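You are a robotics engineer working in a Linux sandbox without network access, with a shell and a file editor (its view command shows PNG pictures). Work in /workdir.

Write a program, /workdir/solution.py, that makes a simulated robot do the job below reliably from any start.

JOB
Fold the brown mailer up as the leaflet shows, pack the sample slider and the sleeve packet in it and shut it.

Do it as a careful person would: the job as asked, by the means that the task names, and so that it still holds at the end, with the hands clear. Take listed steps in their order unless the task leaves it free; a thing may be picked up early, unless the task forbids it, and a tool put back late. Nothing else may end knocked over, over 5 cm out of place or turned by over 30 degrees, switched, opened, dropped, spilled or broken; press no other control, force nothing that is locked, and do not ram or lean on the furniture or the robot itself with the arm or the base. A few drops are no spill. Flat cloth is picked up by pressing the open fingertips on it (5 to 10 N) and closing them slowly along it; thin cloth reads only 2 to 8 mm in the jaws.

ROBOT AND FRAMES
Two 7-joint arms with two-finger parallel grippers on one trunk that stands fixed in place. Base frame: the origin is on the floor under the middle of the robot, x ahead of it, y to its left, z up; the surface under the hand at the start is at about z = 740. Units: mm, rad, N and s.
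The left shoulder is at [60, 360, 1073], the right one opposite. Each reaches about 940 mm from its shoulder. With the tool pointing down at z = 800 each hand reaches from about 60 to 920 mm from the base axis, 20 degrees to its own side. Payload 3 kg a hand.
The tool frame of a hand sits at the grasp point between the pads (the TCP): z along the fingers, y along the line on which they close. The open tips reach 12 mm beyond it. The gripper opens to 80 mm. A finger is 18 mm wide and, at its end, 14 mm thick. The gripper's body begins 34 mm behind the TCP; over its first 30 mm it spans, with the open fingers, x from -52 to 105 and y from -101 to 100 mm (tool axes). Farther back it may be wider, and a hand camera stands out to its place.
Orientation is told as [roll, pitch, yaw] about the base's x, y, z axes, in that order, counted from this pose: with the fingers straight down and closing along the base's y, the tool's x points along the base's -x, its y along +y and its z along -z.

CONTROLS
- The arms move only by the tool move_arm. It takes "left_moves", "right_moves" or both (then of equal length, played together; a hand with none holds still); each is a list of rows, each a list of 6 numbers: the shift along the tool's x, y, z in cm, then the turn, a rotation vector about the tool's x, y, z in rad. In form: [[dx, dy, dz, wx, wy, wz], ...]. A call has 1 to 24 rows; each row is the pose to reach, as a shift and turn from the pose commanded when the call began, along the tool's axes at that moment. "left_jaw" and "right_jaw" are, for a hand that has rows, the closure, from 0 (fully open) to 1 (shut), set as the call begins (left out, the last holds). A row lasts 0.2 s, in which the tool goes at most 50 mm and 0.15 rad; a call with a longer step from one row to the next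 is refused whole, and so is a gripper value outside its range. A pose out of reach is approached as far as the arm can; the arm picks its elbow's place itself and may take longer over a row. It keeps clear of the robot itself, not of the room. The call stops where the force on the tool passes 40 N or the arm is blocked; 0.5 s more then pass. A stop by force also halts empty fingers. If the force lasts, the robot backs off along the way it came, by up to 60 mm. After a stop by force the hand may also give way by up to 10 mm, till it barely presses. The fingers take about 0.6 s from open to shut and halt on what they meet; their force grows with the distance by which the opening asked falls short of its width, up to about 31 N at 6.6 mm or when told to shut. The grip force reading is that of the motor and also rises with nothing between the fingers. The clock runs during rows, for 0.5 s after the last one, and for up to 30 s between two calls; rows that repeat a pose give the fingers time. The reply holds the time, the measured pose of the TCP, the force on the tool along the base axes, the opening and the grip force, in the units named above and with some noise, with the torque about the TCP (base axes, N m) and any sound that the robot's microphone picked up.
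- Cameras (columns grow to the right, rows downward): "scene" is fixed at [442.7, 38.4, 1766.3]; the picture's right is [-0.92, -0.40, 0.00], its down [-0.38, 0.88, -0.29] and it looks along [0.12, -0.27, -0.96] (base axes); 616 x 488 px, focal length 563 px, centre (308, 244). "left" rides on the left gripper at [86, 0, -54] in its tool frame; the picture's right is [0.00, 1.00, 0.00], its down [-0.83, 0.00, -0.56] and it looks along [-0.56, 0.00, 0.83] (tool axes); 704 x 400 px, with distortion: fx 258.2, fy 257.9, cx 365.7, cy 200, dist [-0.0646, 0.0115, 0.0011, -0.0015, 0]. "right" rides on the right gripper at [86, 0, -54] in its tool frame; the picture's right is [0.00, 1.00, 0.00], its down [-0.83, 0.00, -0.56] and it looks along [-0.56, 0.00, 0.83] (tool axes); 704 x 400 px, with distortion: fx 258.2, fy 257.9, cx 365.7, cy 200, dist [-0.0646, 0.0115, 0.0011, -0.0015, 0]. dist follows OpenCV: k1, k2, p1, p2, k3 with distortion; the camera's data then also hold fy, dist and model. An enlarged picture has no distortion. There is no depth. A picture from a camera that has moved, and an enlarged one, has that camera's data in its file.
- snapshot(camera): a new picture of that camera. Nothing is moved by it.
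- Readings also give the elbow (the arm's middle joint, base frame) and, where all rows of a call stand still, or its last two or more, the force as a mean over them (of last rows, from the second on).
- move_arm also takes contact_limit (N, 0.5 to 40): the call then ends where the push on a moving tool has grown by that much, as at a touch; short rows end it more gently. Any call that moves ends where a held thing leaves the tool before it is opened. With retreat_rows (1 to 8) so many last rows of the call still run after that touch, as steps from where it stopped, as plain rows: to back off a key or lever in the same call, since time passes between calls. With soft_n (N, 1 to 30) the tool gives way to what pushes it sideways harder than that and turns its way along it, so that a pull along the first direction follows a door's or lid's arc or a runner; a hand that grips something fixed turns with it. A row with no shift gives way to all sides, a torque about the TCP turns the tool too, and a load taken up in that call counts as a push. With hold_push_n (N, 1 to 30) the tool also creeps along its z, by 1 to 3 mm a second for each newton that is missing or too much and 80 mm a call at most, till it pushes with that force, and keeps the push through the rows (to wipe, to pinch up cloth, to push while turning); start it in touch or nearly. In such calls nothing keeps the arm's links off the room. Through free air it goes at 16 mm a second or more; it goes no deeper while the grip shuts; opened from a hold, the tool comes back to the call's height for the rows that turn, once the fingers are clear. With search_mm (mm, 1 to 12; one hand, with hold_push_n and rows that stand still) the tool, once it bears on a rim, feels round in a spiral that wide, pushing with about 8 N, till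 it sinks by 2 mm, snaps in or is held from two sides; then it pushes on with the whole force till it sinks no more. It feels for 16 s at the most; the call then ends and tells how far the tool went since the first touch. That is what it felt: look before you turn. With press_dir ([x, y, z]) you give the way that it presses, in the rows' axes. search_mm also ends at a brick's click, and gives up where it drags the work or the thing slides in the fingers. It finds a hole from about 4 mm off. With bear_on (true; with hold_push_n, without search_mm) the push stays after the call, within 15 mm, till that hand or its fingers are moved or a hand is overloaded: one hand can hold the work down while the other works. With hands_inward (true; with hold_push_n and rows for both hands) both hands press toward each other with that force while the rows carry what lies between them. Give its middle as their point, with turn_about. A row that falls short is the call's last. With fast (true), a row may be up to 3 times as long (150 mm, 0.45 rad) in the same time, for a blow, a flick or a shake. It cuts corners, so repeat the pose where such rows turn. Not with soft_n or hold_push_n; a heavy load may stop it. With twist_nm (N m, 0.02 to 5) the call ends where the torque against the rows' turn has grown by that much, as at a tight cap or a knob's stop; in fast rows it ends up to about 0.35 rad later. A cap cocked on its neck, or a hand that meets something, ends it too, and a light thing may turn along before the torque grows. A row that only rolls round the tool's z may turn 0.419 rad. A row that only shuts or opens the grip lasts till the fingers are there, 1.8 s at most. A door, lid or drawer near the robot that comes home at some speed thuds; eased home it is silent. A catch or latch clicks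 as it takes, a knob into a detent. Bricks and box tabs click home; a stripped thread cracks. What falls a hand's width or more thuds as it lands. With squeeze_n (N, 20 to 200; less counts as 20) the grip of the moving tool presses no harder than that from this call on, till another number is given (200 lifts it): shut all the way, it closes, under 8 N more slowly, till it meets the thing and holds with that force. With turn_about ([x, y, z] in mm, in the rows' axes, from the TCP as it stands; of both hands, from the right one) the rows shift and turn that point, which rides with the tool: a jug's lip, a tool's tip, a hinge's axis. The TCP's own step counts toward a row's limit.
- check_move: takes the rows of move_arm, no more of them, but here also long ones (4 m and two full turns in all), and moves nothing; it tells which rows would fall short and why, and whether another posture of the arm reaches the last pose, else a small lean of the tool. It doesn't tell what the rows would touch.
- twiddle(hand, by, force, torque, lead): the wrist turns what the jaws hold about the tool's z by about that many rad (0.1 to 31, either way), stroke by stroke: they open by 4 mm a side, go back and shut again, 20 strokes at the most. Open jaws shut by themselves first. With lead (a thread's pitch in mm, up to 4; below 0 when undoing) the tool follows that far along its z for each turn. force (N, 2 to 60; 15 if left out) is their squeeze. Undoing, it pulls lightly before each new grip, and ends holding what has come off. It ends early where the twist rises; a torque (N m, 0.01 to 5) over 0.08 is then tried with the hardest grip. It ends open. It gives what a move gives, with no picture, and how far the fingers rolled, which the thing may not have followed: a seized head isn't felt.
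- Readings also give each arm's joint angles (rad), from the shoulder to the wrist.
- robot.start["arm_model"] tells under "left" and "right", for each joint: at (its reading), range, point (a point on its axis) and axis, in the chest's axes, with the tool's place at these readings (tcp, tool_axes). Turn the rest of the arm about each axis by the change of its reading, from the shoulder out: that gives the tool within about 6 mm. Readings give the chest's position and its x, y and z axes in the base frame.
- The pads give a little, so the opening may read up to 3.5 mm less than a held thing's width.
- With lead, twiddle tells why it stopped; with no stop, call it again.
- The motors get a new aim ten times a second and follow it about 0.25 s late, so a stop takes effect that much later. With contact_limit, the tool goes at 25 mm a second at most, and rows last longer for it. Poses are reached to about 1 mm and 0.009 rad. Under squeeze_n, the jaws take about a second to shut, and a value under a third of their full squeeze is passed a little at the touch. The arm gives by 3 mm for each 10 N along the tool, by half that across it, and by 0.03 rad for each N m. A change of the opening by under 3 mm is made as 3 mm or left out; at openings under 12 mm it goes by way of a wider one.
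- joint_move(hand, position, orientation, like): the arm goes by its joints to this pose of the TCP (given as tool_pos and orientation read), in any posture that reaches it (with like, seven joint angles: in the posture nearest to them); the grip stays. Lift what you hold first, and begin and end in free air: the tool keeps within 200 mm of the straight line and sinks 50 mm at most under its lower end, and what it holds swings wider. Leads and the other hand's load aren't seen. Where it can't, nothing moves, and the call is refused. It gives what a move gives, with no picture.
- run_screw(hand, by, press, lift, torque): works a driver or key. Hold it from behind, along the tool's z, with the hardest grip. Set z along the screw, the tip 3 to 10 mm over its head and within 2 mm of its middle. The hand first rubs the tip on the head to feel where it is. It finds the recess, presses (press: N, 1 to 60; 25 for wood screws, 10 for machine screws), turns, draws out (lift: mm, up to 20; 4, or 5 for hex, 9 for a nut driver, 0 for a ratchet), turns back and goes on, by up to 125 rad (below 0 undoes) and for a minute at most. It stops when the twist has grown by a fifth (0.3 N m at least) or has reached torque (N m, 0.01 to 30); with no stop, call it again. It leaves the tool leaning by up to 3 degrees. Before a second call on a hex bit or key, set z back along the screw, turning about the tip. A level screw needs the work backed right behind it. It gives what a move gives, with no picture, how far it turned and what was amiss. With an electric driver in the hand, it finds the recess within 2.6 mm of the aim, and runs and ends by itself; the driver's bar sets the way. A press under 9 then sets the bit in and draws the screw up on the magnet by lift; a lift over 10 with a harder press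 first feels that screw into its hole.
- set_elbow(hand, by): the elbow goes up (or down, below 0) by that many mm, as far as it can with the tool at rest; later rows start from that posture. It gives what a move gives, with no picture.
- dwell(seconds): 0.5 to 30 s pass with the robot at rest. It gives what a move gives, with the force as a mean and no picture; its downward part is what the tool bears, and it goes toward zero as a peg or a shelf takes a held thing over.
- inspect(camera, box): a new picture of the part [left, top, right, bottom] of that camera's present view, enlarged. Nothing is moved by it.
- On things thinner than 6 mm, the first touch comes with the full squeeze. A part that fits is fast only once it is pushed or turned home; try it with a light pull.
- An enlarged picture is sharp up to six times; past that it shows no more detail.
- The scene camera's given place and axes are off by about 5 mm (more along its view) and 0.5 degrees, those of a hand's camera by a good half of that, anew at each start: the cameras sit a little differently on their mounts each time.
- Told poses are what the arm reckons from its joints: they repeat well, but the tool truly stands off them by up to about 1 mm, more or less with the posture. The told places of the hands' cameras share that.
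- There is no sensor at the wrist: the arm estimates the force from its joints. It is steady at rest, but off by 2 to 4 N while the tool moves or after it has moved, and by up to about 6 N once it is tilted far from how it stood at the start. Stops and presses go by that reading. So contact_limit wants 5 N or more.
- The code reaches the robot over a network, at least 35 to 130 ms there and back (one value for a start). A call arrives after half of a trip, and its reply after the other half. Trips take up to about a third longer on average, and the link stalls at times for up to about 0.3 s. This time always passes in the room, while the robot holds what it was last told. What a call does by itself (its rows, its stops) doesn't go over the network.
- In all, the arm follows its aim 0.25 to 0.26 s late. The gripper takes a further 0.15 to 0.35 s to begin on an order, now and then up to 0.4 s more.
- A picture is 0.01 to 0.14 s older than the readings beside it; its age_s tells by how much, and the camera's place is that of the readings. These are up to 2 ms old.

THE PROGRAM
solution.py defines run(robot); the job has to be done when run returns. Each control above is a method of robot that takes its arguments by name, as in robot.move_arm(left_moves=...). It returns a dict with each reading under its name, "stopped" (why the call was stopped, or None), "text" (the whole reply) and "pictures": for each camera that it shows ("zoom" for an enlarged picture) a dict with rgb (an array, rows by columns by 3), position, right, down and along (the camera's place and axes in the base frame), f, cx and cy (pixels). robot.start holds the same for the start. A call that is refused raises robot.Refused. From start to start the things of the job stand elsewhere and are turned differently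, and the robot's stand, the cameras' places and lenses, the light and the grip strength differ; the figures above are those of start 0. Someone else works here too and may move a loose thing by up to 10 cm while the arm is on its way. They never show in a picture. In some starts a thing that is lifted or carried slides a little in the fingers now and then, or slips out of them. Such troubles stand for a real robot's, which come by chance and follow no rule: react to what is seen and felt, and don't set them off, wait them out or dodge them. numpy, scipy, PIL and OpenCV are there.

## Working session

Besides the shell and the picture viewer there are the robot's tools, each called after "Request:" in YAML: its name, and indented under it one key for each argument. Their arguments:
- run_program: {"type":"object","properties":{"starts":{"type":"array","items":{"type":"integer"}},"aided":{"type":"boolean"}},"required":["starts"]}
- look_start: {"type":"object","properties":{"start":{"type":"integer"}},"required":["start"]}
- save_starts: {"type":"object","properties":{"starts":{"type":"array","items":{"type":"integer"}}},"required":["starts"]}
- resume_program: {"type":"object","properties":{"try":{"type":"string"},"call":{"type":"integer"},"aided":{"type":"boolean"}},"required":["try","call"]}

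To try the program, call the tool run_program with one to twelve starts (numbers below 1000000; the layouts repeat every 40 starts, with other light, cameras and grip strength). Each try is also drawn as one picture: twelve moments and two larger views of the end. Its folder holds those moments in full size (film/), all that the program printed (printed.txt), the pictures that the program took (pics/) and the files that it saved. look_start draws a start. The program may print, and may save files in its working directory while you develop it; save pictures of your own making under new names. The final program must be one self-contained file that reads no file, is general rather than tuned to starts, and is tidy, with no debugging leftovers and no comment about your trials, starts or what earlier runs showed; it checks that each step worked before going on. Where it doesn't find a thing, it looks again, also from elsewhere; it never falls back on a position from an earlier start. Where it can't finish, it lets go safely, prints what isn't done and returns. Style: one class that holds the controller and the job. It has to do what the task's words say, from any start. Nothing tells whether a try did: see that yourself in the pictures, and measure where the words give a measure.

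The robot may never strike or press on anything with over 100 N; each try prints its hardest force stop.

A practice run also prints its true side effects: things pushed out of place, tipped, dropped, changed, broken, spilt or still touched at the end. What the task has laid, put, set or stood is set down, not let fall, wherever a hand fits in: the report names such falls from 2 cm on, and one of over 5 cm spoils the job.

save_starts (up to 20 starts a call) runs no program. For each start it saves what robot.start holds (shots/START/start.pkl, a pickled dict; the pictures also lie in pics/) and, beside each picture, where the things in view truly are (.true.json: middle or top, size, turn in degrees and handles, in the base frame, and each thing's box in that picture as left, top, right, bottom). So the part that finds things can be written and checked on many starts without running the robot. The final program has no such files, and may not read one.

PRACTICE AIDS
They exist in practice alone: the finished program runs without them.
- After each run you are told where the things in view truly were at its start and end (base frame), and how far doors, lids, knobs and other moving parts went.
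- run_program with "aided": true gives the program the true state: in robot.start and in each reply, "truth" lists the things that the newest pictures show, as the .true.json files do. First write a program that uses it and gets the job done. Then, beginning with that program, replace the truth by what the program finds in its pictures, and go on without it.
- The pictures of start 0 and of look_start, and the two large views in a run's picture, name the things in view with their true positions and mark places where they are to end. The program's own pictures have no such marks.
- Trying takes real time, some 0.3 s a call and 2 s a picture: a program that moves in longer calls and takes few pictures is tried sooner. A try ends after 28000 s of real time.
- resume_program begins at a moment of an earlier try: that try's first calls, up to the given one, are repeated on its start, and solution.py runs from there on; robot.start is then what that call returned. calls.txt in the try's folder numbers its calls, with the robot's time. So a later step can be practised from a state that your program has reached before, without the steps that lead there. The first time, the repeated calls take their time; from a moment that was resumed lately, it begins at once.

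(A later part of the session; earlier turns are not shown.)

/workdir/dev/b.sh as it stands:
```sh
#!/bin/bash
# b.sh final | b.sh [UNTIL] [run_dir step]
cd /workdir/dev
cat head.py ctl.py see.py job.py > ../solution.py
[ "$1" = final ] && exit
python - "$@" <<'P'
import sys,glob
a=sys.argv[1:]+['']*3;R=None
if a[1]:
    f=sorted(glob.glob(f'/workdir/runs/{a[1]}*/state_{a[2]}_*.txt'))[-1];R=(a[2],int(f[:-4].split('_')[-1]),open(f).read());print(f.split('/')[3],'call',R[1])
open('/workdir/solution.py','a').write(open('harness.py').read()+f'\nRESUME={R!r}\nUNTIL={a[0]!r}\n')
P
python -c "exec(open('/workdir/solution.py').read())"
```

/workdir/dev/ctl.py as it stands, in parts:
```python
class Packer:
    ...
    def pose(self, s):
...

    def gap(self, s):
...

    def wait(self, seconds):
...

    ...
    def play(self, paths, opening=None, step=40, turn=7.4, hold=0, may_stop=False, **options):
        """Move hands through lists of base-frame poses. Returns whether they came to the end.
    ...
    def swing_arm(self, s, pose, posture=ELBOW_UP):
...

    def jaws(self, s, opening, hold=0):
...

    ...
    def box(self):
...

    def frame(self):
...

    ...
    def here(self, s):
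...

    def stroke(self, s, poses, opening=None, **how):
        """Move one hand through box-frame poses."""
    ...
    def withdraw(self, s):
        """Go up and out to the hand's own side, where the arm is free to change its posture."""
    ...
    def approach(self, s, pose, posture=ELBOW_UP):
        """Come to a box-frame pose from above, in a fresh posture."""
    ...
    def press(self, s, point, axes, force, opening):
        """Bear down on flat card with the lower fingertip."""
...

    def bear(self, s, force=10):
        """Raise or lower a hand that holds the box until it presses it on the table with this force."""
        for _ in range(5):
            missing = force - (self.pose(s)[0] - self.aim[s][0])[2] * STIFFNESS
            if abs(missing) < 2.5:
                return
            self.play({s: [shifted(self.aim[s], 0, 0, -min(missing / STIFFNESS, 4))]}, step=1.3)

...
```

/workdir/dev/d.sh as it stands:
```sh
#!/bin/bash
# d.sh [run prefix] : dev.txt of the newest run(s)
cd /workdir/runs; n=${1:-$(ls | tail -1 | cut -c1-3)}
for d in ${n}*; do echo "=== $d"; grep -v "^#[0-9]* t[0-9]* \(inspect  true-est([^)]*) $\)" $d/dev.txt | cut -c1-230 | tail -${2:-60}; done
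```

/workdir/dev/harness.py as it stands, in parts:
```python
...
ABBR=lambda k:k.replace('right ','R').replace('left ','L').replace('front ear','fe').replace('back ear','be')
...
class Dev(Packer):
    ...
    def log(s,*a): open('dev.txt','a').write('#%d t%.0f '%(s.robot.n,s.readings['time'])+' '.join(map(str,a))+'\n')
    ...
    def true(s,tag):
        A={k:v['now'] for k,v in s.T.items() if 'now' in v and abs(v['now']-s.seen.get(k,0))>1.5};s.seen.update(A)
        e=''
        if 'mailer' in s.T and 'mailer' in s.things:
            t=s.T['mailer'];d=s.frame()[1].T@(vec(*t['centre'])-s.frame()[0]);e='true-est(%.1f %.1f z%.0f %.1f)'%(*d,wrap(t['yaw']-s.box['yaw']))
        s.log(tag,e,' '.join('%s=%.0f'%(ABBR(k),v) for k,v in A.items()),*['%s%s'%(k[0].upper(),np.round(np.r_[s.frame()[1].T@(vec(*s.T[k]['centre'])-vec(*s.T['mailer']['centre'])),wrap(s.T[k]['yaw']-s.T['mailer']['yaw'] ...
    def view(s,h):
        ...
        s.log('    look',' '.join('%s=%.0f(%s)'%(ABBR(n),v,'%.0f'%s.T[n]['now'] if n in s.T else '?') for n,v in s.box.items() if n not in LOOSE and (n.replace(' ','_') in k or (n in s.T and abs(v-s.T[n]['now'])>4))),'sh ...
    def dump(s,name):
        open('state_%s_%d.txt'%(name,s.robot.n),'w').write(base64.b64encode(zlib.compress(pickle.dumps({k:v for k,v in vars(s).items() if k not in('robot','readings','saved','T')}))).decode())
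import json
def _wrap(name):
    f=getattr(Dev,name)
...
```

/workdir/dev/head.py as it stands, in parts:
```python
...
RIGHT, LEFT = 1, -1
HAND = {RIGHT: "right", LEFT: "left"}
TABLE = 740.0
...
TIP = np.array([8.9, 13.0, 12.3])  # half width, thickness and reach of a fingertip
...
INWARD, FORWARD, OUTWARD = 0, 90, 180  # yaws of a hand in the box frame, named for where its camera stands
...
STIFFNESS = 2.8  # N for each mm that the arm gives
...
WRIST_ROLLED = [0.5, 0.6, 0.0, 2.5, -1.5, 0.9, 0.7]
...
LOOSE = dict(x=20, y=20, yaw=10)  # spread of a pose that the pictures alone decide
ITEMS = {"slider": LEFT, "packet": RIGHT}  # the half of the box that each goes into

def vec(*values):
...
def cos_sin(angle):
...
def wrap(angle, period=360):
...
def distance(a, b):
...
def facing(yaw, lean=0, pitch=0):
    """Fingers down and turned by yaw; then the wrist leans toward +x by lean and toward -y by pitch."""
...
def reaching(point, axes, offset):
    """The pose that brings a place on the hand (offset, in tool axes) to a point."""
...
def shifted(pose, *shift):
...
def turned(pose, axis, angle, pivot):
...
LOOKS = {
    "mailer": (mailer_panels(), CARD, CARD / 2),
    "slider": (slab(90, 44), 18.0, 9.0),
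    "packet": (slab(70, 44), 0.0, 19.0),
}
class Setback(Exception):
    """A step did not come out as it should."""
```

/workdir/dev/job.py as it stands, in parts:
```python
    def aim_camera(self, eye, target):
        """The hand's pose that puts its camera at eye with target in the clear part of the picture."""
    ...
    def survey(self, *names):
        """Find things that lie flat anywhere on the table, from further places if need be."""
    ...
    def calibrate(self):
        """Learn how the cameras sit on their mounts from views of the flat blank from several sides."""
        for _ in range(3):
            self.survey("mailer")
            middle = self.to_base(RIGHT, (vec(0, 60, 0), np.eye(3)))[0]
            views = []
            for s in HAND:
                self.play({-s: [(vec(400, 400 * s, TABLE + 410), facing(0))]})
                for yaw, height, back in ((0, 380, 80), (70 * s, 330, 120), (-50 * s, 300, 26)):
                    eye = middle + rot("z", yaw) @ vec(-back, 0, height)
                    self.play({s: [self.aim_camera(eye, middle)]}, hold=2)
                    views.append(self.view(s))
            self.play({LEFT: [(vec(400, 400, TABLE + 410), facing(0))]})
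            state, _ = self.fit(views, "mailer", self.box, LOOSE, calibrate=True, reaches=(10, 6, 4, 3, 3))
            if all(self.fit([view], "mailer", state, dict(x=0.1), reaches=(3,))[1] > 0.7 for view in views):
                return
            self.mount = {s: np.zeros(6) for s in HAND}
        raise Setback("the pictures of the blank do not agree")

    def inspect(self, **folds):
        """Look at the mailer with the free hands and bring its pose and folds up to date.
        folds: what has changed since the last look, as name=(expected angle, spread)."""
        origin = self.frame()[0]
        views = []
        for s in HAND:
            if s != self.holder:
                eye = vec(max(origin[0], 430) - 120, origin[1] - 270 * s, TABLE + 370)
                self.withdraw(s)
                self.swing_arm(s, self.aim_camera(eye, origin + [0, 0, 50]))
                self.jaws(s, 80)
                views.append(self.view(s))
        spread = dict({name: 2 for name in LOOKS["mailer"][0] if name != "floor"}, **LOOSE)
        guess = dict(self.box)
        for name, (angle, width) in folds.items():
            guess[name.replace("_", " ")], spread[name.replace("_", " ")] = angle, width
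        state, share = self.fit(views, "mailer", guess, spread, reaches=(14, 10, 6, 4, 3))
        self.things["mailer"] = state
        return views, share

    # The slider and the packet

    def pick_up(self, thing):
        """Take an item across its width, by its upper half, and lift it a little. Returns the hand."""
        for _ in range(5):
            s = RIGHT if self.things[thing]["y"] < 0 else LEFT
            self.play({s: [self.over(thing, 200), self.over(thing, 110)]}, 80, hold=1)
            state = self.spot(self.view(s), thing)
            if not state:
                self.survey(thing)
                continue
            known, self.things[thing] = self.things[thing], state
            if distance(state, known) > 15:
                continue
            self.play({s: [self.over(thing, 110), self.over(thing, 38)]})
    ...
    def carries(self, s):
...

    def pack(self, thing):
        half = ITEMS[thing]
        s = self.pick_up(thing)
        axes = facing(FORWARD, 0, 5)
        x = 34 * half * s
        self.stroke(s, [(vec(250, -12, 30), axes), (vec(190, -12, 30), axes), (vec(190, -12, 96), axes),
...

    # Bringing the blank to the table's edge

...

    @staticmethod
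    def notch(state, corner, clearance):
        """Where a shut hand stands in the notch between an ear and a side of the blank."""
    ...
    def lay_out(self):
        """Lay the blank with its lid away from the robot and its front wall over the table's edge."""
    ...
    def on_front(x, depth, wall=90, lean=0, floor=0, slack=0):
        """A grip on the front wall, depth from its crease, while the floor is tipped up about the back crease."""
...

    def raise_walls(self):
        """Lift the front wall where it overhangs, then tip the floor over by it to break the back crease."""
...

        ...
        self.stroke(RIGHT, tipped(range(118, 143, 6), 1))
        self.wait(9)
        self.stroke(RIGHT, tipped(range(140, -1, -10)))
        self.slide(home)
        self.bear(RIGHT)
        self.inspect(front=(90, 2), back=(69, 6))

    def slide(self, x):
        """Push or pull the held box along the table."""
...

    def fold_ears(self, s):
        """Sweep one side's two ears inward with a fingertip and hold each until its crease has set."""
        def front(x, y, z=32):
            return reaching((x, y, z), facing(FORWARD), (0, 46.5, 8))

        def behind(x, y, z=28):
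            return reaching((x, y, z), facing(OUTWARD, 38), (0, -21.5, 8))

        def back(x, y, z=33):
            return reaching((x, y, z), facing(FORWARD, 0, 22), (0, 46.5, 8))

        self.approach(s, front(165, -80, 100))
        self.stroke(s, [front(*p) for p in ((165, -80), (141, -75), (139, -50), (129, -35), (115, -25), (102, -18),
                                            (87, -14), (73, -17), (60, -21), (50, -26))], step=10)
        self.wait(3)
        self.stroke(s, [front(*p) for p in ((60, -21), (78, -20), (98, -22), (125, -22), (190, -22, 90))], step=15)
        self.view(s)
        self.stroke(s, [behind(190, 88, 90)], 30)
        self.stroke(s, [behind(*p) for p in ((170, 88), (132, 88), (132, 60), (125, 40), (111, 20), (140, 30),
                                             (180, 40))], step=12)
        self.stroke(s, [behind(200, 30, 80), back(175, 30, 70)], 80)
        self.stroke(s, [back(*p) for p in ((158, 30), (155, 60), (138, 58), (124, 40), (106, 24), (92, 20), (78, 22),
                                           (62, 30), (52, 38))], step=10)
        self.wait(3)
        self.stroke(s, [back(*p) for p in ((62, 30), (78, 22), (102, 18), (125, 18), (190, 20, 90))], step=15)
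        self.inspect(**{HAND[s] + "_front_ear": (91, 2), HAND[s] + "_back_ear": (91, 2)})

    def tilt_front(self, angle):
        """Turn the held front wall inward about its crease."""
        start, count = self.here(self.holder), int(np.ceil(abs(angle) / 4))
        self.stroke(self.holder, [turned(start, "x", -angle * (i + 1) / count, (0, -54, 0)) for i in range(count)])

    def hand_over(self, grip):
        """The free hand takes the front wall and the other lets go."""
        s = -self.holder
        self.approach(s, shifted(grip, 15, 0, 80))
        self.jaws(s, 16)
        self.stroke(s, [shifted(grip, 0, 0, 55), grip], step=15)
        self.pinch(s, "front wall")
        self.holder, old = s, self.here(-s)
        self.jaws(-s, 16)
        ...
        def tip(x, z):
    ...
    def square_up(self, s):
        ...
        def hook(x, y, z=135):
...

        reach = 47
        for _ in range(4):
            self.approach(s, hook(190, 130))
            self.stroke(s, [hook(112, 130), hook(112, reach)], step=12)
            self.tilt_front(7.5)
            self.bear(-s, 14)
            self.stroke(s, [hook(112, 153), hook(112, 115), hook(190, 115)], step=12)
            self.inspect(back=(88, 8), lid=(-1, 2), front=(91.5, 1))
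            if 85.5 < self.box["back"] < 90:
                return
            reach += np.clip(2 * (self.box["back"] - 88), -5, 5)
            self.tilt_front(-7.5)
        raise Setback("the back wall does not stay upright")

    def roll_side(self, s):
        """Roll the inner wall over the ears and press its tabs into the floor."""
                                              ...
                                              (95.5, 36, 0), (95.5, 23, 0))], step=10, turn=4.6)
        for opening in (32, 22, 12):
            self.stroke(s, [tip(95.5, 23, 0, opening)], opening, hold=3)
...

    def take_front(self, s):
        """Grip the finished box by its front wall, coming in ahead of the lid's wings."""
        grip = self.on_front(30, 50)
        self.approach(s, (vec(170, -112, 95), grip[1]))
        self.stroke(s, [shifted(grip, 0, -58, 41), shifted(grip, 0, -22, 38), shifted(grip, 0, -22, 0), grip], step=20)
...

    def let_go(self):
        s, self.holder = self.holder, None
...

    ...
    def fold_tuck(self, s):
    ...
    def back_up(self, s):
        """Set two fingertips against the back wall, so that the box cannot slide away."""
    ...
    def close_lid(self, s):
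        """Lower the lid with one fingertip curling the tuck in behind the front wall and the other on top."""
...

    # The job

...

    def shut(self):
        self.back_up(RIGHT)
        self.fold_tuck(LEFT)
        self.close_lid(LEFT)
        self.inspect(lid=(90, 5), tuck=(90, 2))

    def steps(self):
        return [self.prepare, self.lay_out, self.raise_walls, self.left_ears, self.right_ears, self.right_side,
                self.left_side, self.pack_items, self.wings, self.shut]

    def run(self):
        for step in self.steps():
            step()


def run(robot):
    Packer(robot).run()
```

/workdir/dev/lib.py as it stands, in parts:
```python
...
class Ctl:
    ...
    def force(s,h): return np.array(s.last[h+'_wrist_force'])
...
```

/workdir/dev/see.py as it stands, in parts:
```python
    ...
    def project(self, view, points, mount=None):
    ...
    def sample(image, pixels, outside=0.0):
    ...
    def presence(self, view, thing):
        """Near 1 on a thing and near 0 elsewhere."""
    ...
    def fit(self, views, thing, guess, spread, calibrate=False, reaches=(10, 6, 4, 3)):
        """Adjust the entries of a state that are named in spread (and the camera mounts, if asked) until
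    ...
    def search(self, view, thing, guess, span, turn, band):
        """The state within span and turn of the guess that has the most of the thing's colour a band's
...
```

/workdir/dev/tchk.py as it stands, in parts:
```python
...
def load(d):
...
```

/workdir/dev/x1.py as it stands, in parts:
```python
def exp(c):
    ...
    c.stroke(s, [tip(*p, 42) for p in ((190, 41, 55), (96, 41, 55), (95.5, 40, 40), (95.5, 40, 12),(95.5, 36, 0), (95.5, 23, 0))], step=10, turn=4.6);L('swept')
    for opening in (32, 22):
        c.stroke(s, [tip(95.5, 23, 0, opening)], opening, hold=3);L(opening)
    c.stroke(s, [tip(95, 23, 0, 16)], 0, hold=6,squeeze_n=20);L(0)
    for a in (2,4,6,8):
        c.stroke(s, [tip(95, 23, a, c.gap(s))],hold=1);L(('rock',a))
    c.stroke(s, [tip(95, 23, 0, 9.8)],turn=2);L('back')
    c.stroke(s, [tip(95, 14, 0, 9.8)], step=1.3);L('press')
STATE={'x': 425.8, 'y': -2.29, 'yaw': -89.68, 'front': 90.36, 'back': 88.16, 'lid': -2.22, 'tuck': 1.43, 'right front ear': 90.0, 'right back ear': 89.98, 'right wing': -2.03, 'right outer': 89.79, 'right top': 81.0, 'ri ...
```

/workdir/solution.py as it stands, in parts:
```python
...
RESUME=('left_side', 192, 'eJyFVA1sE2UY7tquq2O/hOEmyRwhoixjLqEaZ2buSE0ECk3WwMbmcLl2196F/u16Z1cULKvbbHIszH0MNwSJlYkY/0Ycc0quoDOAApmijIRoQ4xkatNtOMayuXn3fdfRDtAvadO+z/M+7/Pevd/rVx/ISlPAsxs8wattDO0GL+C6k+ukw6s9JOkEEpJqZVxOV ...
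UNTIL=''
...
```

View /tmp/a.png

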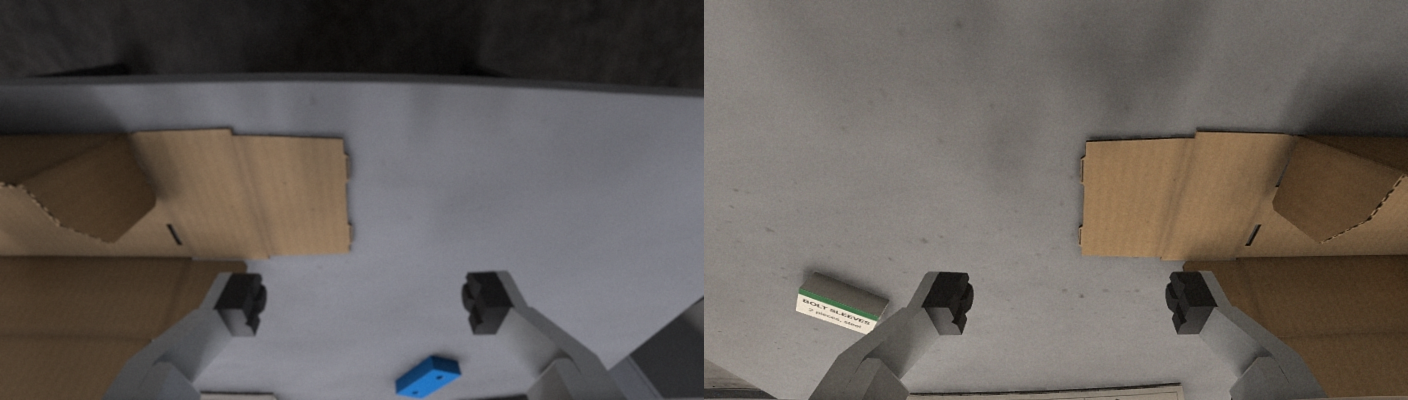

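```bash
cd /workdir/dev; python - <<'P'
j=open('job.py').read()
def sub(a,b,new):
    global j
    i=j.index(a);k=j.index(b,i) if b else len(j)
    j=j[:i]+new+j[k:]

sub('    def inspect(self','    # The slider and the packet','''    def inspect(self, **folds):
        """Look at the mailer with the free hands and bring its pose and folds up to date.
        folds: what has changed since the last look, as name=(expected angle, spread)."""
        spread = dict({name: 2 for name in LOOKS["mailer"][0] if name != "floor"}, **LOOSE)
        guess = dict(self.box)
        for name, (angle, width) in folds.items():
            guess[name.replace("_", " ")], spread[name.replace("_", " ")] = angle, width
        for back, height in ((120, 370), (70, 400)):
            origin, views = self.frame()[0], []
            for s in HAND:
                if s != self.holder:
                    eye = vec(max(origin[0], 430) - back, origin[1] - 270 * s, TABLE + height)
                    self.withdraw(s)
                    self.swing_arm(s, self.aim_camera(eye, origin + [0, 0, 50]))
                    self.jaws(s, 80)
                    views.append(self.view(s))
            state, share = self.fit(views, "mailer", guess, spread, reaches=WIDE)
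            if not self.holder and share < 0.8:
                found = self.search(views[0], "mailer", guess, 120, 40, 12)
                state, share = self.fit(views, "mailer", found, spread, reaches=WIDE)
            if share > (0.5 if self.holder else 0.75):
                self.confirm(views, state)
                return views
        raise Setback("the mailer does not look as it should")

    def confirm(self, views, state):
        """Accept a new state of the mailer if no flap that was folded shows where it stood before."""
        for fold in LOOKS["mailer"][0]:
            old, new = self.box.get(fold, 0), state.get(fold, 0)
            if abs(new - old) > 15 and self.sticks_out(views, state, fold, old) > 0.35:
                raise Setback(f"the {fold} did not stay folded")
        self.things["mailer"] = state

''')

sub('    def pack(self','    # Bringing the blank','''    def lies_in_box(self, views, thing):
        """Whether the floor's brown is hidden in the half of the box that the item belongs in."""
        origin, axes = self.frame()
        top = np.stack(np.meshgrid(np.arange(22, 47, 4) * ITEMS[thing], np.arange(-20, 25, 4), [21]), -1)[:, :, 0]
        return min(self.sample(self.presence(view, "mailer"), self.project(view, top @ axes.T + origin)).mean()
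                   for view in views) < 0.5

    def pack(self, thing):
        """Carry an item low over the table to the box, over its side wall and down onto its floor."""
        def carry(*places, **how):
            done = self.stroke(s, [(vec(*place), facing(FORWARD, 0, 5)) for place in places], **how)
            if not self.carries(s):
                raise Setback(f"the {thing} slipped out of the fingers")
            return done

        if self.lies_in_box(self.inspect() if self.fresh is None else self.fresh, thing):
            return
        s = self.pick_up(thing)
        x = 34 * ITEMS[thing] * s
        carry((250, -12, 30), step=20)
        state, share = self.fit([self.view(-s)], "mailer", self.box, LOOSE)
        if share > 0.6 and distance(state, self.box) < 6:
            carry((190, -12, 30), (190, -12, 96), (x, -12, 96), (x, 2, 96), step=20)
            carry((x, 2, 35.5), step=4, may_stop=True, contact_limit=10)
        if self.here(s)[0][2] > 48 or self.here(s)[0][0] > 90:
            carry((self.here(s)[0][0], -12, 96), (250, -12, 96), (250, -12, 32), step=20)
            carry((250, -12, 20), step=2.5, may_stop=True, contact_limit=8)
            self.things[thing].update(zip("xy", self.aim[s][0]), yaw=self.box["yaw"] + 90)
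            raise Setback(f"the way into the box is not free for the {thing}")
        self.jaws(s, 52, hold=3)
        self.stroke(s, [(vec(*place), self.here(s)[1]) for place in ((x, 2, 90), (x, -14, 110), (250, -14, 140))], step=20)
        if not self.lies_in_box(self.inspect(), thing):
            raise Setback(f"the {thing} does not show in the box")

''')
j=j.replace('''        if self.lies_in_box(self.inspect() if self.fresh is None else self.fresh, thing):''','''        if self.lies_in_box([self.view(s) for s in HAND], thing):''')

sub('    def raise_walls(self','    def slide(self','''    def raise_front(self):
        """Pin the blank, lift its front wall where it overhangs the table's edge and take hold of it."""
        def lift(angle, radius=62.3, pitch=30, along=-2, opening=80):
            c, n = cos_sin(angle)
            point = 70, -54 - radius * c - 1.5 * n, 1.5 + radius * n - 1.5 * c
            return reaching(point, facing(OUTWARD, 5 - pitch * 2 / 3, pitch), (0, opening / 2, along))

        self.lay_out()
        self.inspect()
        pin = facing(OUTWARD, 28, 0.4)
        self.approach(LEFT, (vec(35, 58, 80), pin))
        self.approach(RIGHT, shifted(lift(0, 78, 24), 0, 0, 70), WRIST_ROLLED)
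        self.press(LEFT, (35, 58), pin, 22, 80)
        self.stroke(RIGHT, [lift(0, 78, 24), lift(-8, 73), lift(-8)], step=20)
        self.stroke(RIGHT, [lift(angle) for angle in range(0, 67, 6)], step=8)
        self.jaws(RIGHT, 48)
        self.stroke(RIGHT, [lift(86, 45, 18, TIP[2], 48)], step=8)
        for _ in range(3):
            self.jaws(RIGHT, 16)
            self.stroke(RIGHT, [lift(102, 40, 0, TIP[2], 16), self.on_front(70, 50, 90, 5)], step=8)
            self.pinch(RIGHT, "front wall")
            if self.load(RIGHT) < 10:
                break
        else:
            raise Setback("the front wall's edge is caught in the fingers")
        self.holder = RIGHT
        self.box["front"] = 90
        self.stroke(LEFT, [(vec(35, 58, 35), pin)])

    def raise_back(self):
        """Hold the lid down and tip the floor over by the front wall, to break the back crease."""
        def tipped(angles, slack=0):
            return [self.on_front(70, 50, max(90, a - 8), 5, a, slack * min(a / 15, 1)) for a in angles]

        prop, home = facing(OUTWARD, 30), max(self.box["x"], 424)
        self.slide(np.clip(424, self.box["x"] - 108, self.box["x"]))
        self.stroke(LEFT, [(vec(60, 200, 45), prop)], 20)
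        self.press(LEFT, (60, 200), prop, 15, 0)
        self.stroke(RIGHT, tipped(range(8, 113, 8), 1))
        self.stroke(LEFT, [(vec(60, 200, 22), prop), (vec(70, 222, 30), prop), (vec(250, 222, 110), prop)])
        self.stroke(RIGHT, tipped(range(118, 143, 6), 1))
        self.wait(9)
        self.stroke(RIGHT, tipped(range(140, -1, -10)))
        self.slide(home)
        self.bear(RIGHT)
        self.inspect(back=(69, 6))

''')

sub('    def fold_ears(self','    @staticmethod\n    def lower_tip','''    def fold_ears(self, s):
        """Sweep one side's two ears inward with a fingertip and hold each until its crease has set."""
        def sweeping(x, y, z, pitch):
            return reaching((x, y, z), facing(FORWARD, np.clip((110 - x) / 5, 0, 10), pitch), (0, 46.5, 8))

        def front(x, y, z=32):
            return sweeping(x, y, z, 0)

        def back(x, y, z=33):
            return sweeping(x, y, z, 22)

        def behind(x, y, z=28):
            return reaching((x, y, z), facing(OUTWARD, 38), (0, -21.5, 8))

        self.approach(s, front(165, -80, 100))
        self.stroke(s, [front(*p) for p in ((165, -80), (141, -75), (139, -50), (129, -35), (115, -25), (102, -18),
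                                            (87, -14), (73, -17), (60, -21), (50, -26))], step=10)
        self.wait(3)
        self.stroke(s, [front(*p) for p in ((60, -21), (78, -20), (98, -22), (125, -22), (190, -22, 90))], step=15)
        self.stroke(s, [behind(190, 88, 90)], 30)
        self.confirm([self.view(s)], {**self.box, HAND[s] + " front ear": 91})
        self.stroke(s, [behind(*p) for p in ((170, 88), (132, 88), (132, 60), (125, 40), (111, 20), (140, 30),
                                             (180, 40))], step=12)
        self.stroke(s, [behind(200, 30, 80), back(175, 30, 70)], 80)
        self.stroke(s, [back(*p) for p in ((158, 30), (155, 60), (138, 58), (124, 40), (106, 24), (92, 20), (78, 22),
                                           (62, 30), (52, 38))], step=10)
        self.wait(3)
        self.stroke(s, [back(*p) for p in ((62, 30), (78, 22), (102, 18), (125, 18), (190, 20, 90))], step=15)
        self.inspect(**{HAND[s] + "_back_ear": (91, 2)})

    def tilt_front(self, wall):
        """Turn the held front wall about its crease to this angle."""
        start = self.here(self.holder)
        turn = 90 - np.degrees(np.arcsin(-start[1][2, 1])) - wall
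        count = int(abs(turn) / 4) + 1
        self.stroke(self.holder, [turned(start, "x", turn * (i + 1) / count, (0, -54, 0)) for i in range(count)])
        self.box["front"] = wall

    def hand_over(self, s, x, depth, wall):
        """This hand takes the front wall and the other lets go."""
        if self.holder != s:
            self.tilt_front(wall)
            grip = self.on_front(x, depth, wall, 5)
            self.approach(s, shifted(grip, 15, 0, 80))
            self.jaws(s, 16)
            self.stroke(s, [shifted(grip, 0, 0, 55), grip], step=15)
            self.pinch(s, "front wall")
            self.holder, old = s, self.here(-s)
            self.jaws(-s, 16)
            self.stroke(-s, [shifted(old, 0, 0, 60), shifted(old, 150, 0, 110)])
            self.bear(s)
        self.inspect()

''')

sub('        reach = 47','    def roll_side','''        reach = 47
        for _ in range(4):
            self.tilt_front(85)
            self.approach(s, hook(190, 130))
            self.stroke(s, [hook(112, 130), hook(112, reach)], step=12)
            self.tilt_front(92.5)
            self.bear(-s, 14)
            self.stroke(s, [hook(112, 153), hook(112, 115), hook(190, 115)], step=12)
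            self.inspect(back=(88, 8), lid=(-1, 2), front=(91.5, 1))
            if 85.5 < self.box["back"] < 90:
                return
            reach += np.clip(2 * (self.box["back"] - 88), -5, 5)
        raise Setback("the back wall does not stay upright")

''')

sub('        for opening in (32, 22, 12)','    def take_front','''        for opening in (32, 22):
            self.stroke(s, [tip(95.5, 23, 0, opening)], opening, hold=3)
        for rock in (8, 10, 6, 12):
            self.stroke(s, [tip(95, 23, 0, min(self.gap(s), 16))], 0, hold=6, squeeze_n=20)
            for lean in range(2, rock + 1, 2):
                if self.gap(s) > 10:
                    self.stroke(s, [tip(95, 23, lean, self.gap(s))], hold=1)
            self.stroke(s, [tip(95, 23, 0, 9.8)], turn=2)
            self.stroke(s, [tip(95, 14, 0, 9.8)], step=1.3, may_stop=True)
            self.stroke(s, [tip(95, 23, 0, 9.8)], step=4)
            self.bear(-s, 12)
            if self.clicks >= clicks + 2:
                break
            self.jaws(s, 15, hold=3)
        self.play({s: [self.aim[s]]}, 24, hold=3, squeeze_n=200)
        self.stroke(s, [tip(95, 100, 0, 9.8), tip(200, 130, 0, 9.8)])
        if self.clicks < clicks + 2:
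            raise Setback(f"the {HAND[s]} wall's tabs did not click home")
        self.box.update({HAND[s] + " " + name: angle for name, angle in (
            ("outer", 90), ("top", 81), ("inner", 99), ("front ear", 90), ("back ear", 90))}, back=89)
        self.tilt_front(89.5)
        self.inspect()

''')

sub('    def let_go(self','    @staticmethod\n    def along_tuck','''    def let_go(self, **folds):
        """Let go of the finished box and look at it."""
        if self.holder:
            s, self.holder = self.holder, None
            grip = self.here(s)
            self.jaws(s, 80, hold=3)
            self.stroke(s, [shifted(grip, 0, -22, 4), shifted(grip, 0, -22, 42), shifted(grip, 0, -58, 48)], step=20)
        self.inspect(**folds)

    def fold_wing(self, s):
        """Sweep a wing forward and in, then pinch it flat against the lid so that it stays square."""
        def finger(x, y, opening=48):
            return reaching((x, y, 124), facing(INWARD, 80), (0, -opening / 2, TIP[2]))

        self.take_front(-s)
        self.approach(s, finger(190, 105))
        self.jaws(s, 48)
        self.stroke(s, [finger(*p) for p in ((120, 100), (118, 50), (104, 32), (84, 24), (64, 23), (50, 32),
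                                             (47, 36))], step=10)
        self.stroke(s, [finger(47, 43, 17)], 17, hold=3)
        self.wait(2.5)
        self.stroke(s, [finger(47, 36)], 48, hold=2)
        self.stroke(s, [finger(64, 23), finger(100, 23), finger(190, 23)], step=15)
        self.withdraw(s)
        self.let_go(**{HAND[s] + "_wing": (91, 6)})

    def turn_box(self, s):
        """Turn the box by its front wall so that its back faces the other hand."""
        self.take_front(s)
        self.bear(s, 3)
        start, origin, turn = self.aim[s], self.frame()[0], wrap(90 * s - 90 - self.box["yaw"])
        shift = vec(max(490 - origin[0], 0), -origin[1], 0)
        self.play({s: [shifted(turned(start, "z", turn * t, origin), *shift * t) for t in np.arange(1, 16) / 15]})
        self.box.update(x=origin[0] + shift[0], y=0, yaw=wrap(self.box["yaw"] + turn))
        self.let_go()

''')
j=j.replace('''        grip = self.on_front(30, 50)
        self.approach(s, (vec(170''','''        if self.holder == s:
            return
        grip = self.on_front(30, 50)
        self.approach(s, (vec(170''')
j=j.replace('''        self.wait(9)
        self.stroke(s, [grip(-4, angle) for angle in range(85, 50, -8)])
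        self.jaws(s, 48)
''','''        self.wait(9)
        if not self.holds_card(s):
            raise Setback("the tuck slipped out of the fingers")
        self.stroke(s, [grip(-4, angle) for angle in range(85, 50, -8)])
        self.jaws(s, 48)
        self.box["tuck"] = 53
''')
sub('    # The job',None,'''    def shut(self):
        self.back_up(RIGHT)
        if self.box["tuck"] < 40:
            self.fold_tuck(LEFT)
        self.close_lid(LEFT)
        self.inspect(lid=(90, 5), tuck=(90, 2))
        if self.box["lid"] < 84:
            raise Setback("the lid does not stay down")

    # The job

    def steps(self):
        return [("finding the blank", self.calibrate),
                ("raising the front wall", self.raise_front),
                ("raising the back wall", self.raise_back),
                ("folding the left ears in", self.fold_ears, LEFT),
                ("changing to the left hand", self.hand_over, LEFT, 75, 29, 85),
                ("folding the right ears in", self.fold_ears, RIGHT),
                ("raising the right wall", self.raise_side, RIGHT),
                ("squaring the back wall", self.square_up, RIGHT),
                ("locking the right wall", self.roll_side, RIGHT),
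                ("changing to the right hand", self.hand_over, RIGHT, 70, 50, 90),
                ("raising the left wall", self.raise_side, LEFT),
                ("locking the left wall", self.roll_side, LEFT),
                ("letting the box stand", self.let_go),
                ("packing the slider", self.pack, "slider"),
                ("packing the sleeve packet", self.pack, "packet"),
                ("folding the left wing", self.fold_wing, LEFT),
                ("folding the right wing", self.fold_wing, RIGHT),
                ("turning the box", self.turn_box, LEFT),
                ("shutting the lid", self.shut)]

    def recover(self):
        """Draw the working hands back, and look at the mailer afresh."""
        if self.holder and not self.holds_card(self.holder):
            self.holder = None
        for s in HAND:
            if s != self.holder:
                self.back_off(s)
        if self.holder:
            self.bear(self.holder)
        if self.box_begun():
            self.inspect()

    def box_begun(self):
        return "mailer" in self.things and self.box.get("front", 0) > 45

    def attempt(self, step, *arguments):
        for _ in range(2):
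            try:
                return step(*arguments)
            except Setback as setback:
                print(f"Trying again: {setback}.")
                self.recover()
        return step(*arguments)

    def run(self):
        steps = self.steps()
        try:
            while steps:
                self.attempt(*steps[0][1:])
                steps.pop(0)
            print("The mailer is folded, packed and shut.")
        except (Setback, self.robot.Refused) as trouble:
            for s in HAND:
                self.back_off(s)
            print(f"Stopped: {trouble}. Not done: {', '.join(step[0] for step in steps)}.")


def run(robot):
    Packer(robot).run()
''')
j=j.replace('''        for _ in range(3):
            self.survey("mailer")
            middle''','''        for s in HAND:
            self.swing_arm(s, (vec(420, -220 * s, TABLE + 500), facing(0, 6)))
        for _ in range(3):
            self.survey("mailer")
            middle''')
open('job.py','w').write(j)

j=open('ctl.py').read()
sub('    def bear(self',None,'''    def load(self, s):
        """The force with which a hand bears down, judged by how far the arm gives."""
        return (self.pose(s)[0] - self.aim[s][0])[2] * STIFFNESS

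    def bear(self, s, force=10):
        """Raise or lower a hand that holds the box until it presses it on the table with this force."""
        for _ in range(5):
            missing = force - self.load(s)
            if abs(missing) < 2.5:
                return
            self.play({s: [shifted(self.aim[s], 0, 0, -min(missing / STIFFNESS, 4))]}, step=1.3)

    def holds_card(self, s):
        return 1.5 < self.gap(s) < 5

    def pinch(self, s, what):
        self.jaws(s, 0, hold=5)
        if not self.holds_card(s):
            raise Setback(f"the fingers missed the {what}")

    def back_off(self, s):
        """Loosen the fingers and draw them back along themselves, then up."""
        place, axes = self.aim[s]
        self.play({s: [(place, axes)]}, min(self.gap(s) + 14, 80), hold=4, may_stop=True, squeeze_n=200)
        if place[2] < TABLE + 200:
            drawn = place - 80 * axes[:, 2]
            self.play({s: [(drawn, axes), (vec(*drawn[:2], TABLE + 220), axes)]}, step=15, may_stop=True)
''')
open('ctl.py','w').write(j)
h=open('head.py').read()
h=h.replace('ITEMS = {','WIDE = (14, 10, 6, 4, 3)  # how far from the expected silhouette edges are sought, round by round, in pixels\nITEMS = {')
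open('head.py','w').write(h)

h=open('harness.py').read()
a=h.index('    def inspect(s');b=h.index('    def dump')
h=h[:a]+'''    def fit(s,*a,**k):
        r=super().fit(*a,**k);s.share=r[1];return r
    def sticks_out(s,*a):
        r=super().sticks_out(*a)
        if r>0.15 or 'front ear' in a[2]: s.log('    sticks',a[2],'%.2f'%r)
        return r
    def inspect(s,*a,**k):
        r=super().inspect(*a,**k)
        s.note=' '.join('%s~%.0f(%s)'%(ABBR(n),v,'%.0f'%s.T[n]['now'] if n in s.T else '?') for n,v in s.box.items() if n not in LOOSE and (n.replace(' ','_') in k or (n in s.T and abs(v-s.T[n]['now'])>4)))+' sh%.2f'%s.share;return r
    def recover(s):
        e=sys.exc_info()[1];s.true('RETRY %r at %s'%(e,TB(e)));super().recover()
'''+h[b:]
a=h.index('import json\n')
h=h[:a]+'''import json,sys
TB=lambda e:' > '.join('%s:%d'%(t.name,t.lineno) for t in traceback.extract_tb(e.__traceback__) if t.name not in('g','run','f','attempt'))
def _wrap(name):
    f=getattr(Dev,name)
    def g(s,*a,**k):
        r=f(s,*a,**k);s.true(name+' '+' '.join(str(x) for x in a if isinstance(x,(int,str))));return r
    g.__name__=name;setattr(Dev,name,g)
for _n in 'herd pick_up'.split(): _wrap(_n)
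NAME=lambda st:st[1].__name__+({1:'R',-1:'L'}.get(st[2],st[2]) if len(st)>2 else '')
def run(robot):
    c=Dev(robot,RESUME[1] if RESUME else 0);steps=c.steps();c.note=''
    if RESUME:
        vars(c).update(pickle.loads(zlib.decompress(base64.b64decode(RESUME[2]))));steps=steps[[NAME(f) for f in steps].index(RESUME[0]):]
    try:
        for f in steps:
            c.dump(NAME(f));c.attempt(*f[1:]);c.true(NAME(f)+' '+c.note);c.note=''
            if NAME(f)==UNTIL: break
        print('OK');c.log('OK grip',c.grip,'edge',c.edge)
    except Exception as e:
        m='FAILED %r at %s'%(e,TB(e));c.true(m+' grip %.0f'%c.grip);print(m[:200])
'''
h=h.replace("startswith(('pack','clear','close'))","startswith(('pack','clear','shut'))")
open('harness.py','w').write(h)
P
./b.sh; sed -i 's/ | cut -c1-230/ | cut -c1-210/' d.sh; grep -n "def aim_camera" -B3 job.py | head
```

```text
1-
2:    def aim_camera(self, eye, target):
```

```bash
cd /workdir/dev; python - <<'P'
j=open('job.py').read()
def sub(a,b,new):
    global j
    i=j.index(a);k=j.index(b,i) if b else len(j)
    j=j[:i]+new+j[k:]
sub('    def pack(self','    # Bringing the blank','''    def unmoved(self, s):
        """Whether this hand's camera shows the box where it was."""
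        state, share = self.fit([self.view(s)], "mailer", self.box, LOOSE)
        return share > 0.6 and distance(state, self.box) < 7

    def pack(self, thing):
        """Carry an item low over the table to the box, over its side wall and down onto its floor."""
        def carry(*places, step=20, **how):
            done = self.stroke(s, [(vec(*p), facing(FORWARD, 0, 5)) for p in places], step=step, may_stop=True, **how)
            if not self.carries(s):
                raise Setback(f"the {thing} slipped out of the fingers")
            return done

        if self.lies_in_box([self.view(s) for s in HAND], thing):
            return
        s = self.pick_up(thing)
        x = 34 * ITEMS[thing] * s
        arrived = (carry((250, -12, 30)) and self.unmoved(-s)
                   and carry((190, -12, 30), (190, -12, 96), (x, -12, 96), (x, 2, 96)))
        if arrived:
            carry((x, 2, 35.5), step=4, contact_limit=10)
        if not arrived or self.here(s)[0][2] > 48:
            carry((*self.here(s)[0][:2], 96), (250, -12, 96), (250, -12, 32))
            carry((250, -12, 20), step=2.5, contact_limit=8)
            self.things[thing].update(zip("xy", self.aim[s][0]), yaw=self.box["yaw"] + 90)
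            raise Setback(f"the way into the box is not free for the {thing}")
        self.jaws(s, 52, hold=3)
        self.stroke(s, [(vec(*p), self.here(s)[1]) for p in ((x, 2, 90), (x, -14, 110), (250, -14, 140))], step=20)
        if not self.lies_in_box(self.inspect(), thing):
            raise Setback(f"the {thing} does not show in the box")

''')
open('job.py','w').write(j)
h=open('harness.py').read()
h=h.replace("    def recover(s):","""    def unmoved(s,h):
        r=super().unmoved(h);s.log('    unmoved',r,'%.2f'%s.share);return r
    def recover(s):""")
open('harness.py','w').write(h)
P
./b.sh
```

```text
(no output)
```

Request:
run_program:
  starts: [0,1,10,38,12,24,18,39,2,3,4,5]
  aided: true

```text
start 0: the program ran to its end; ended at 417 s after 222 calls; force stops 0; side effects: sample box front is still touched; sample box left back ear is still touched; picture: runs/071_start0/film.png
truly, at the start (base frame, mm): brown mailer middle [585.0, -96.0, 741.0], turned -168.0 degrees; sample slider middle [597.0, 146.0, 749.0], turned -123.0 degrees; brown mailer inside top [586.0, -100.0, 743.0], turned -168.0 degrees; sleeve packet middle [521.0, -442.0, 749.0], turned -85.0 degrees; brown mailer front wall middle [567.0, -13.0, 741.0], turned to 0.0 degrees (shut 90.0, open 0.0); brown mailer left front ear middle [679.0, 10.0, 741.0], turned to -0.0 degrees (shut 90.0, open 0.0); brown mailer tuck flap middle [639.0, -340.0, 741.0], turned to -0.0 degrees (shut 90.0, open 0.0); brown mailer right lid wing middle [519.0, -284.0, 741.0], turned to 0.0 degrees (shut 90.0, open 0.0); brown mailer lid middle [622.0, -262.0, 741.0], turned to -0.0 degrees (shut 90.0, open 0.0); brown mailer right front ear middle [456.0, -38.0, 741.0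], turned to -0.0 degrees (shut 90.0, open 0.0); brown mailer back wall middle [604.0, -180.0, 741.0], turned to -0.0 degrees (shut 90.0, open 0.0); brown mailer right back ear middle [492.0, -203.0, 741.0], turned to 0.0 degrees (shut 90.0, open 0.0); brown mailer left lid wing middle [724.0, -240.0, 741.0], turned to 0.0 degrees (shut 90.0, open 0.0); brown mailer left outer wall middle [708.0, -70.0, 741.0], turned to -0.0 degrees (shut 90.0, open 0.0); brown mailer left wall top middle [742.0, -62.0, 741.0], turned to 0.0 degrees (shut 90.0, open 0.0); brown mailer left inner wall middle [775.0, -55.0, 741.0], turned to 0.0 degrees (shut 90.0, open 0.0)
truly, at the end (base frame, mm): brown mailer middle [466.0, -2.0, 742.0], turned -91.0 degrees; sample slider middle [689.0, 277.0, 749.0], turned -123.0 degrees; brown mailer inside top [470.0, -2.0, 743.0], turned -91.0 degrees; brown mailer left front ear middle [438.0, 88.0, 771.0], turned to 91.4 degrees (shut 90.0, open 0.0); brown mailer front wall middle [412.0, -1.0, 773.0], turned to 91.3 degrees (shut 90.0, open 0.0); brown mailer left outer wall middle [469.0, 123.0, 742.0], turned to 0.7 degrees (shut 90.0, open 0.0); brown mailer left back ear middle [499.0, 89.0, 772.0], turned to 84.8 degrees (shut 90.0, open 0.0); brown mailer left wall top middle [469.0, 158.0, 742.0], turned to -0.0 degrees (shut 90.0, open 0.0); brown mailer back wall middle [521.0, -3.0, 773.0], turned to 87.8 degrees (shut 90.0, open 0.0); brown mailer left inner wall middle [470.0, 192.0, 742.0], turned to -0.0 degrees (shut 90.0, open 0.0); brown mailer left lid wing middle [528.0, 102.0, 857.0], turned to -0.3 degrees (shut 90.0, open 0.0); brown mailer lid middle [525.0, -3.0, 857.0], turned to -1.1 degrees (shut 90.0, open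 0.0); brown mailer right front ear middle [434.0, -92.0, 772.0], turned to 89.1 degrees (shut 90.0, open 0.0); brown mailer right back ear middle [495.0, -93.0, 773.0], turned to 89.3 degrees (shut 90.0, open 0.0); brown mailer right inner wall middle [463.0, -105.0, 809.0], turned to 66.5 degrees (shut 90.0, open 0.0); brown mailer right outer wall middle [463.0, -115.0, 767.0], turned to 51.5 degrees (shut 90.0, open 0.0)
truly, parts that move: brown mailer front wall turns from 90 (shut) to 0 (open) degrees: 0 at the start, -3.9 to 95.3 on the way, 91.3 at the end; brown mailer left front ear turns from 90 (shut) to 0 (open) degrees: -0 at the start, -1.1 to 160.8 on the way, 91.4 at the end; brown mailer tuck flap turns from 90 (shut) to 0 (open) degrees: -0 at the start, -0 to 0.2 on the way, 0.1 at the end; brown mailer right lid wing turns from 90 (shut) to 0 (open) degrees: 0 at the start, -1.3 to 4.4 on the way, -1.2 at the end; brown mailer lid turns from 90 (shut) to 0 (open) degrees: -0 at the start, -1.3 to 2.2 on the way, -1.1 at the end; brown mailer right front ear turns from 90 (shut) to 0 (open) degrees: -0 at the start, -0 to 158.6 on the way, 89.1 at the end; brown mailer back wall turns from 90 (shut) to 0 (open) degrees: -0 at the start, -0 to 137.8 on the way, 87.8 at the end; brown mailer right back ear turns from 90 (shut) to 0 (open) degrees: 0 at the start, -0.3 to 156.6 on the way, 89.3 at the end
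Trying again: the right wall's tabs did not click home.
FAILED Setback('the mailer does not look as it should') at recover:1213 > recover:1140 > inspect:1208 > inspect:596

start 1: the program ran to its end; ended at 850 s after 458 calls; force stops 1, the hardest at 40 N; side effects: none; picture: runs/071_start1/film.png
truly, at the start (base frame, mm): brown mailer middle [559.0, 3.0, 741.0], turned -170.0 degrees; sample slider middle [496.0, 214.0, 749.0], turned -14.0 degrees; brown mailer inside top [560.0, -1.0, 743.0], turned -170.0 degrees; sleeve packet middle [485.0, -307.0, 749.0], turned 72.0 degrees; brown mailer front wall middle [544.0, 86.0, 741.0], turned to 0.0 degrees (shut 90.0, open 0.0); brown mailer right front ear middle [432.0, 65.0, 741.0], turned to -0.0 degrees (shut 90.0, open 0.0); brown mailer right lid wing middle [486.0, -183.0, 741.0], turned to 0.0 degrees (shut 90.0, open 0.0); brown mailer left front ear middle [656.0, 106.0, 741.0], turned to -0.0 degrees (shut 90.0, open 0.0); brown mailer right back ear middle [463.0, -101.0, 741.0], turned to 0.0 degrees (shut 90.0, open 0.0); brown mailer lid middle [590.0, -164.0, 741.0], turned to -0.0 degrees (shut 90.0, open 0.0); brown mailer tuck flap middle [604.0, -243.0, 741.0], turned to -0.0 degrees (shut 90.0, open 0.0); brown mailer back wall middle [575.0, -82.0, 741.0], turned to -0.0 degrees (shut 90.0, open 0.0); brown mailer right outer wall middle [436.0, -20.0, 741.0], turned to -0.0 degrees (shut 90.0, open 0.0); brown mailer left outer wall middle [682.0, 25.0, 741.0], turned to -0.0 degrees (shut 90.0, open 0.0); brown mailer right wall top middle [402.0, -26.0, 741.0], turned to 0.0 degrees (shut 90.0, open 0.0); brown mailer right inner wall middle [368.0, -33.0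, 741.0], turned to 0.0 degrees (shut 90.0, open 0.0)
truly, at the end (base frame, mm): brown mailer right wall top middle [398.0, 4.0, 805.0], turned to 81.0 degrees (shut 90.0, open 0.0); brown mailer lid middle [488.0, 4.0, 803.0], turned to 90.4 degrees (shut 90.0, open 0.0); brown mailer tuck flap middle [488.0, 55.0, 774.0], turned to 89.2 degrees (shut 90.0, open 0.0); brown mailer front wall middle [488.0, 58.0, 773.0], turned to 89.5 degrees (shut 90.0, open 0.0); brown mailer back wall middle [488.0, -49.0, 773.0], turned to 90.9 degrees (shut 90.0, open 0.0); brown mailer right lid wing middle [407.0, 3.0, 780.0], turned to 90.6 degrees (shut 90.0, open 0.0); brown mailer right inner wall middle [402.0, 4.0, 775.0], turned to 98.3 degrees (shut 90.0, open 0.0); brown mailer right outer wall middle [395.0, 4.0, 773.0], turned to 89.6 degrees (shut 90.0, open 0.0); brown mailer left wall top middle [579.0, 4.0, 805.0], turned to 80.3 degrees (shut 90.0, open 0.0); brown mailer left inner wall middle [575.0, 4.0, 775.0], turned to 99.0 degrees (shut 90.0, open 0.0); brown mailer left outer wall middle [582.0, 4.0, 773.0], turned to 89.6 degrees (shut 90.0, open 0.0)
truly, parts that move: brown mailer front wall turns from 90 (shut) to 0 (open) degrees: 0 at the start, -3.2 to 100.6 on the way, 89.5 at the end; brown mailer right front ear turns from 90 (shut) to 0 (open) degrees: -0 at the start, -0 to 151 on the way, 89.5 at the end; brown mailer right lid wing turns from 90 (shut) to 0 (open) degrees: 0 at the start, -1.3 to 158.4 on the way, 90.6 at the end; brown mailer left front ear turns from 90 (shut) to 0 (open) degrees: -0 at the start, -0 to 157 on the way, 89.5 at the end; brown mailer right back ear turns from 90 (shut) to 0 (open) degrees: 0 at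 the start, -0.2 to 163 on the way, 89.5 at the end; brown mailer lid turns from 90 (shut) to 0 (open) degrees: -0 at the start, -3.9 to 90.4 on the way, 90.4 at the end; brown mailer tuck flap turns from 90 (shut) to 0 (open) degrees: -0 at the start, -0 to 105 on the way, 89.2 at the end; brown mailer back wall turns from 90 (shut) to 0 (open) degrees: -0 at the start, -0 to 137.6 on the way, 90.9 at the end
Trying again: stopped in row 4 (left hand): the force on the tool passed its limit at 40 N (the readings are from after the stop); the commanded pose is now the measured one.
OK

start 10: the program ran to its end; ended at 591 s after 312 calls; force stops 0; side effects: sample box front is still touched; picture: runs/071_start10/film.png
truly, at the start (base frame, mm): brown mailer middle [578.0, -39.0, 741.0], turned 147.0 degrees; sample slider middle [610.0, 168.0, 749.0], turned -96.0 degrees; brown mailer inside top [575.0, -42.0, 743.0], turned 147.0 degrees; sleeve packet middle [494.0, -410.0, 749.0], turned 8.0 degrees; brown mailer tuck flap middle [440.0, -247.0, 741.0], turned to -0.0 degrees (shut 90.0, open 0.0); brown mailer lid middle [484.0, -180.0, 741.0], turned to -0.0 degrees (shut 90.0, open 0.0); brown mailer right front ear middle [529.0, 94.0, 741.0], turned to -0.0 degrees (shut 90.0, open 0.0); brown mailer front wall middle [625.0, 32.0, 741.0], turned to 0.0 degrees (shut 90.0, open 0.0); brown mailer left lid wing middle [572.0, -238.0, 741.0], turned to 0.0 degrees (shut 90.0, open 0.0); brown mailer right lid wing middle [396.0, -122.0, 741.0], turned to 0.0 degrees (shut 90.0, open 0.0); brown mailer right outer wall middle [473.0, 30.0, 741.0], turned to -0.0 degrees (shut 90.0, open 0.0); brown mailer back wall middle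 [530.0, -110.0, 741.0], turned to -0.0 degrees (shut 90.0, open 0.0); brown mailer right wall top middle [444.0, 49.0, 741.0], turned to -0.0 degrees (shut 90.0, open 0.0); brown mailer right inner wall middle [416.0, 68.0, 741.0], turned to 0.0 degrees (shut 90.0, open 0.0); brown mailer left back ear middle [626.0, -172.0, 741.0], turned to 0.0 degrees (shut 90.0, open 0.0); brown mailer left front ear middle [719.0, -31.0, 741.0], turned to -0.0 degrees (shut 90.0, open 0.0)
truly, at the end (base frame, mm): brown mailer middle [472.0, -1.0, 742.0], turned -91.0 degrees; sample slider middle [691.0, 277.0, 749.0], turned -96.0 degrees; brown mailer inside top [476.0, -1.0, 743.0], turned -91.0 degrees; sleeve packet middle [494.0, -410.0, 749.0], turned 8.0 degrees; brown mailer left front ear middle [443.0, 89.0, 771.0], turned to 89.7 degrees (shut 90.0, open 0.0); brown mailer front wall middle [418.0, -1.0, 773.0], turned to 91.5 degrees (shut 90.0, open 0.0); brown mailer left outer wall middle [473.0, 124.0, 742.0], turned to 0.5 degrees (shut 90.0, open 0.0); brown mailer left back ear middle [509.0, 94.0, 775.0], turned to 77.5 degrees (shut 90.0, open 0.0); brown mailer left wall top middle [473.0, 159.0, 742.0], turned to 0.0 degrees (shut 90.0, open 0.0); brown mailer right wall top middle [470.0, -133.0, 795.0], turned to 42.1 degrees (shut 90.0, open 0.0); brown mailer right inner wall middle [470.0, -103.0, 807.0], turned to 69.5 degrees (shut 90.0, open 0.0); brown mailer right lid wing middle [546.0, -107.0, 855.0], turned to -1.1 degrees (shut 90.0, open 0.0); brown mailer back wall middle [531.0, -2.0, 773.0], turned to 79.7 degrees (shut 90.0, open 0.0); brown mailer left inner wall middle [474.0, 193.0, 742.0], turned to -0.0 degrees (shut 90.0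, open 0.0); brown mailer right outer wall middle [470.0, -114.0, 767.0], turned to 51.8 degrees (shut 90.0, open 0.0); brown mailer right back ear middle [506.0, -93.0, 776.0], turned to 87.1 degrees (shut 90.0, open 0.0)
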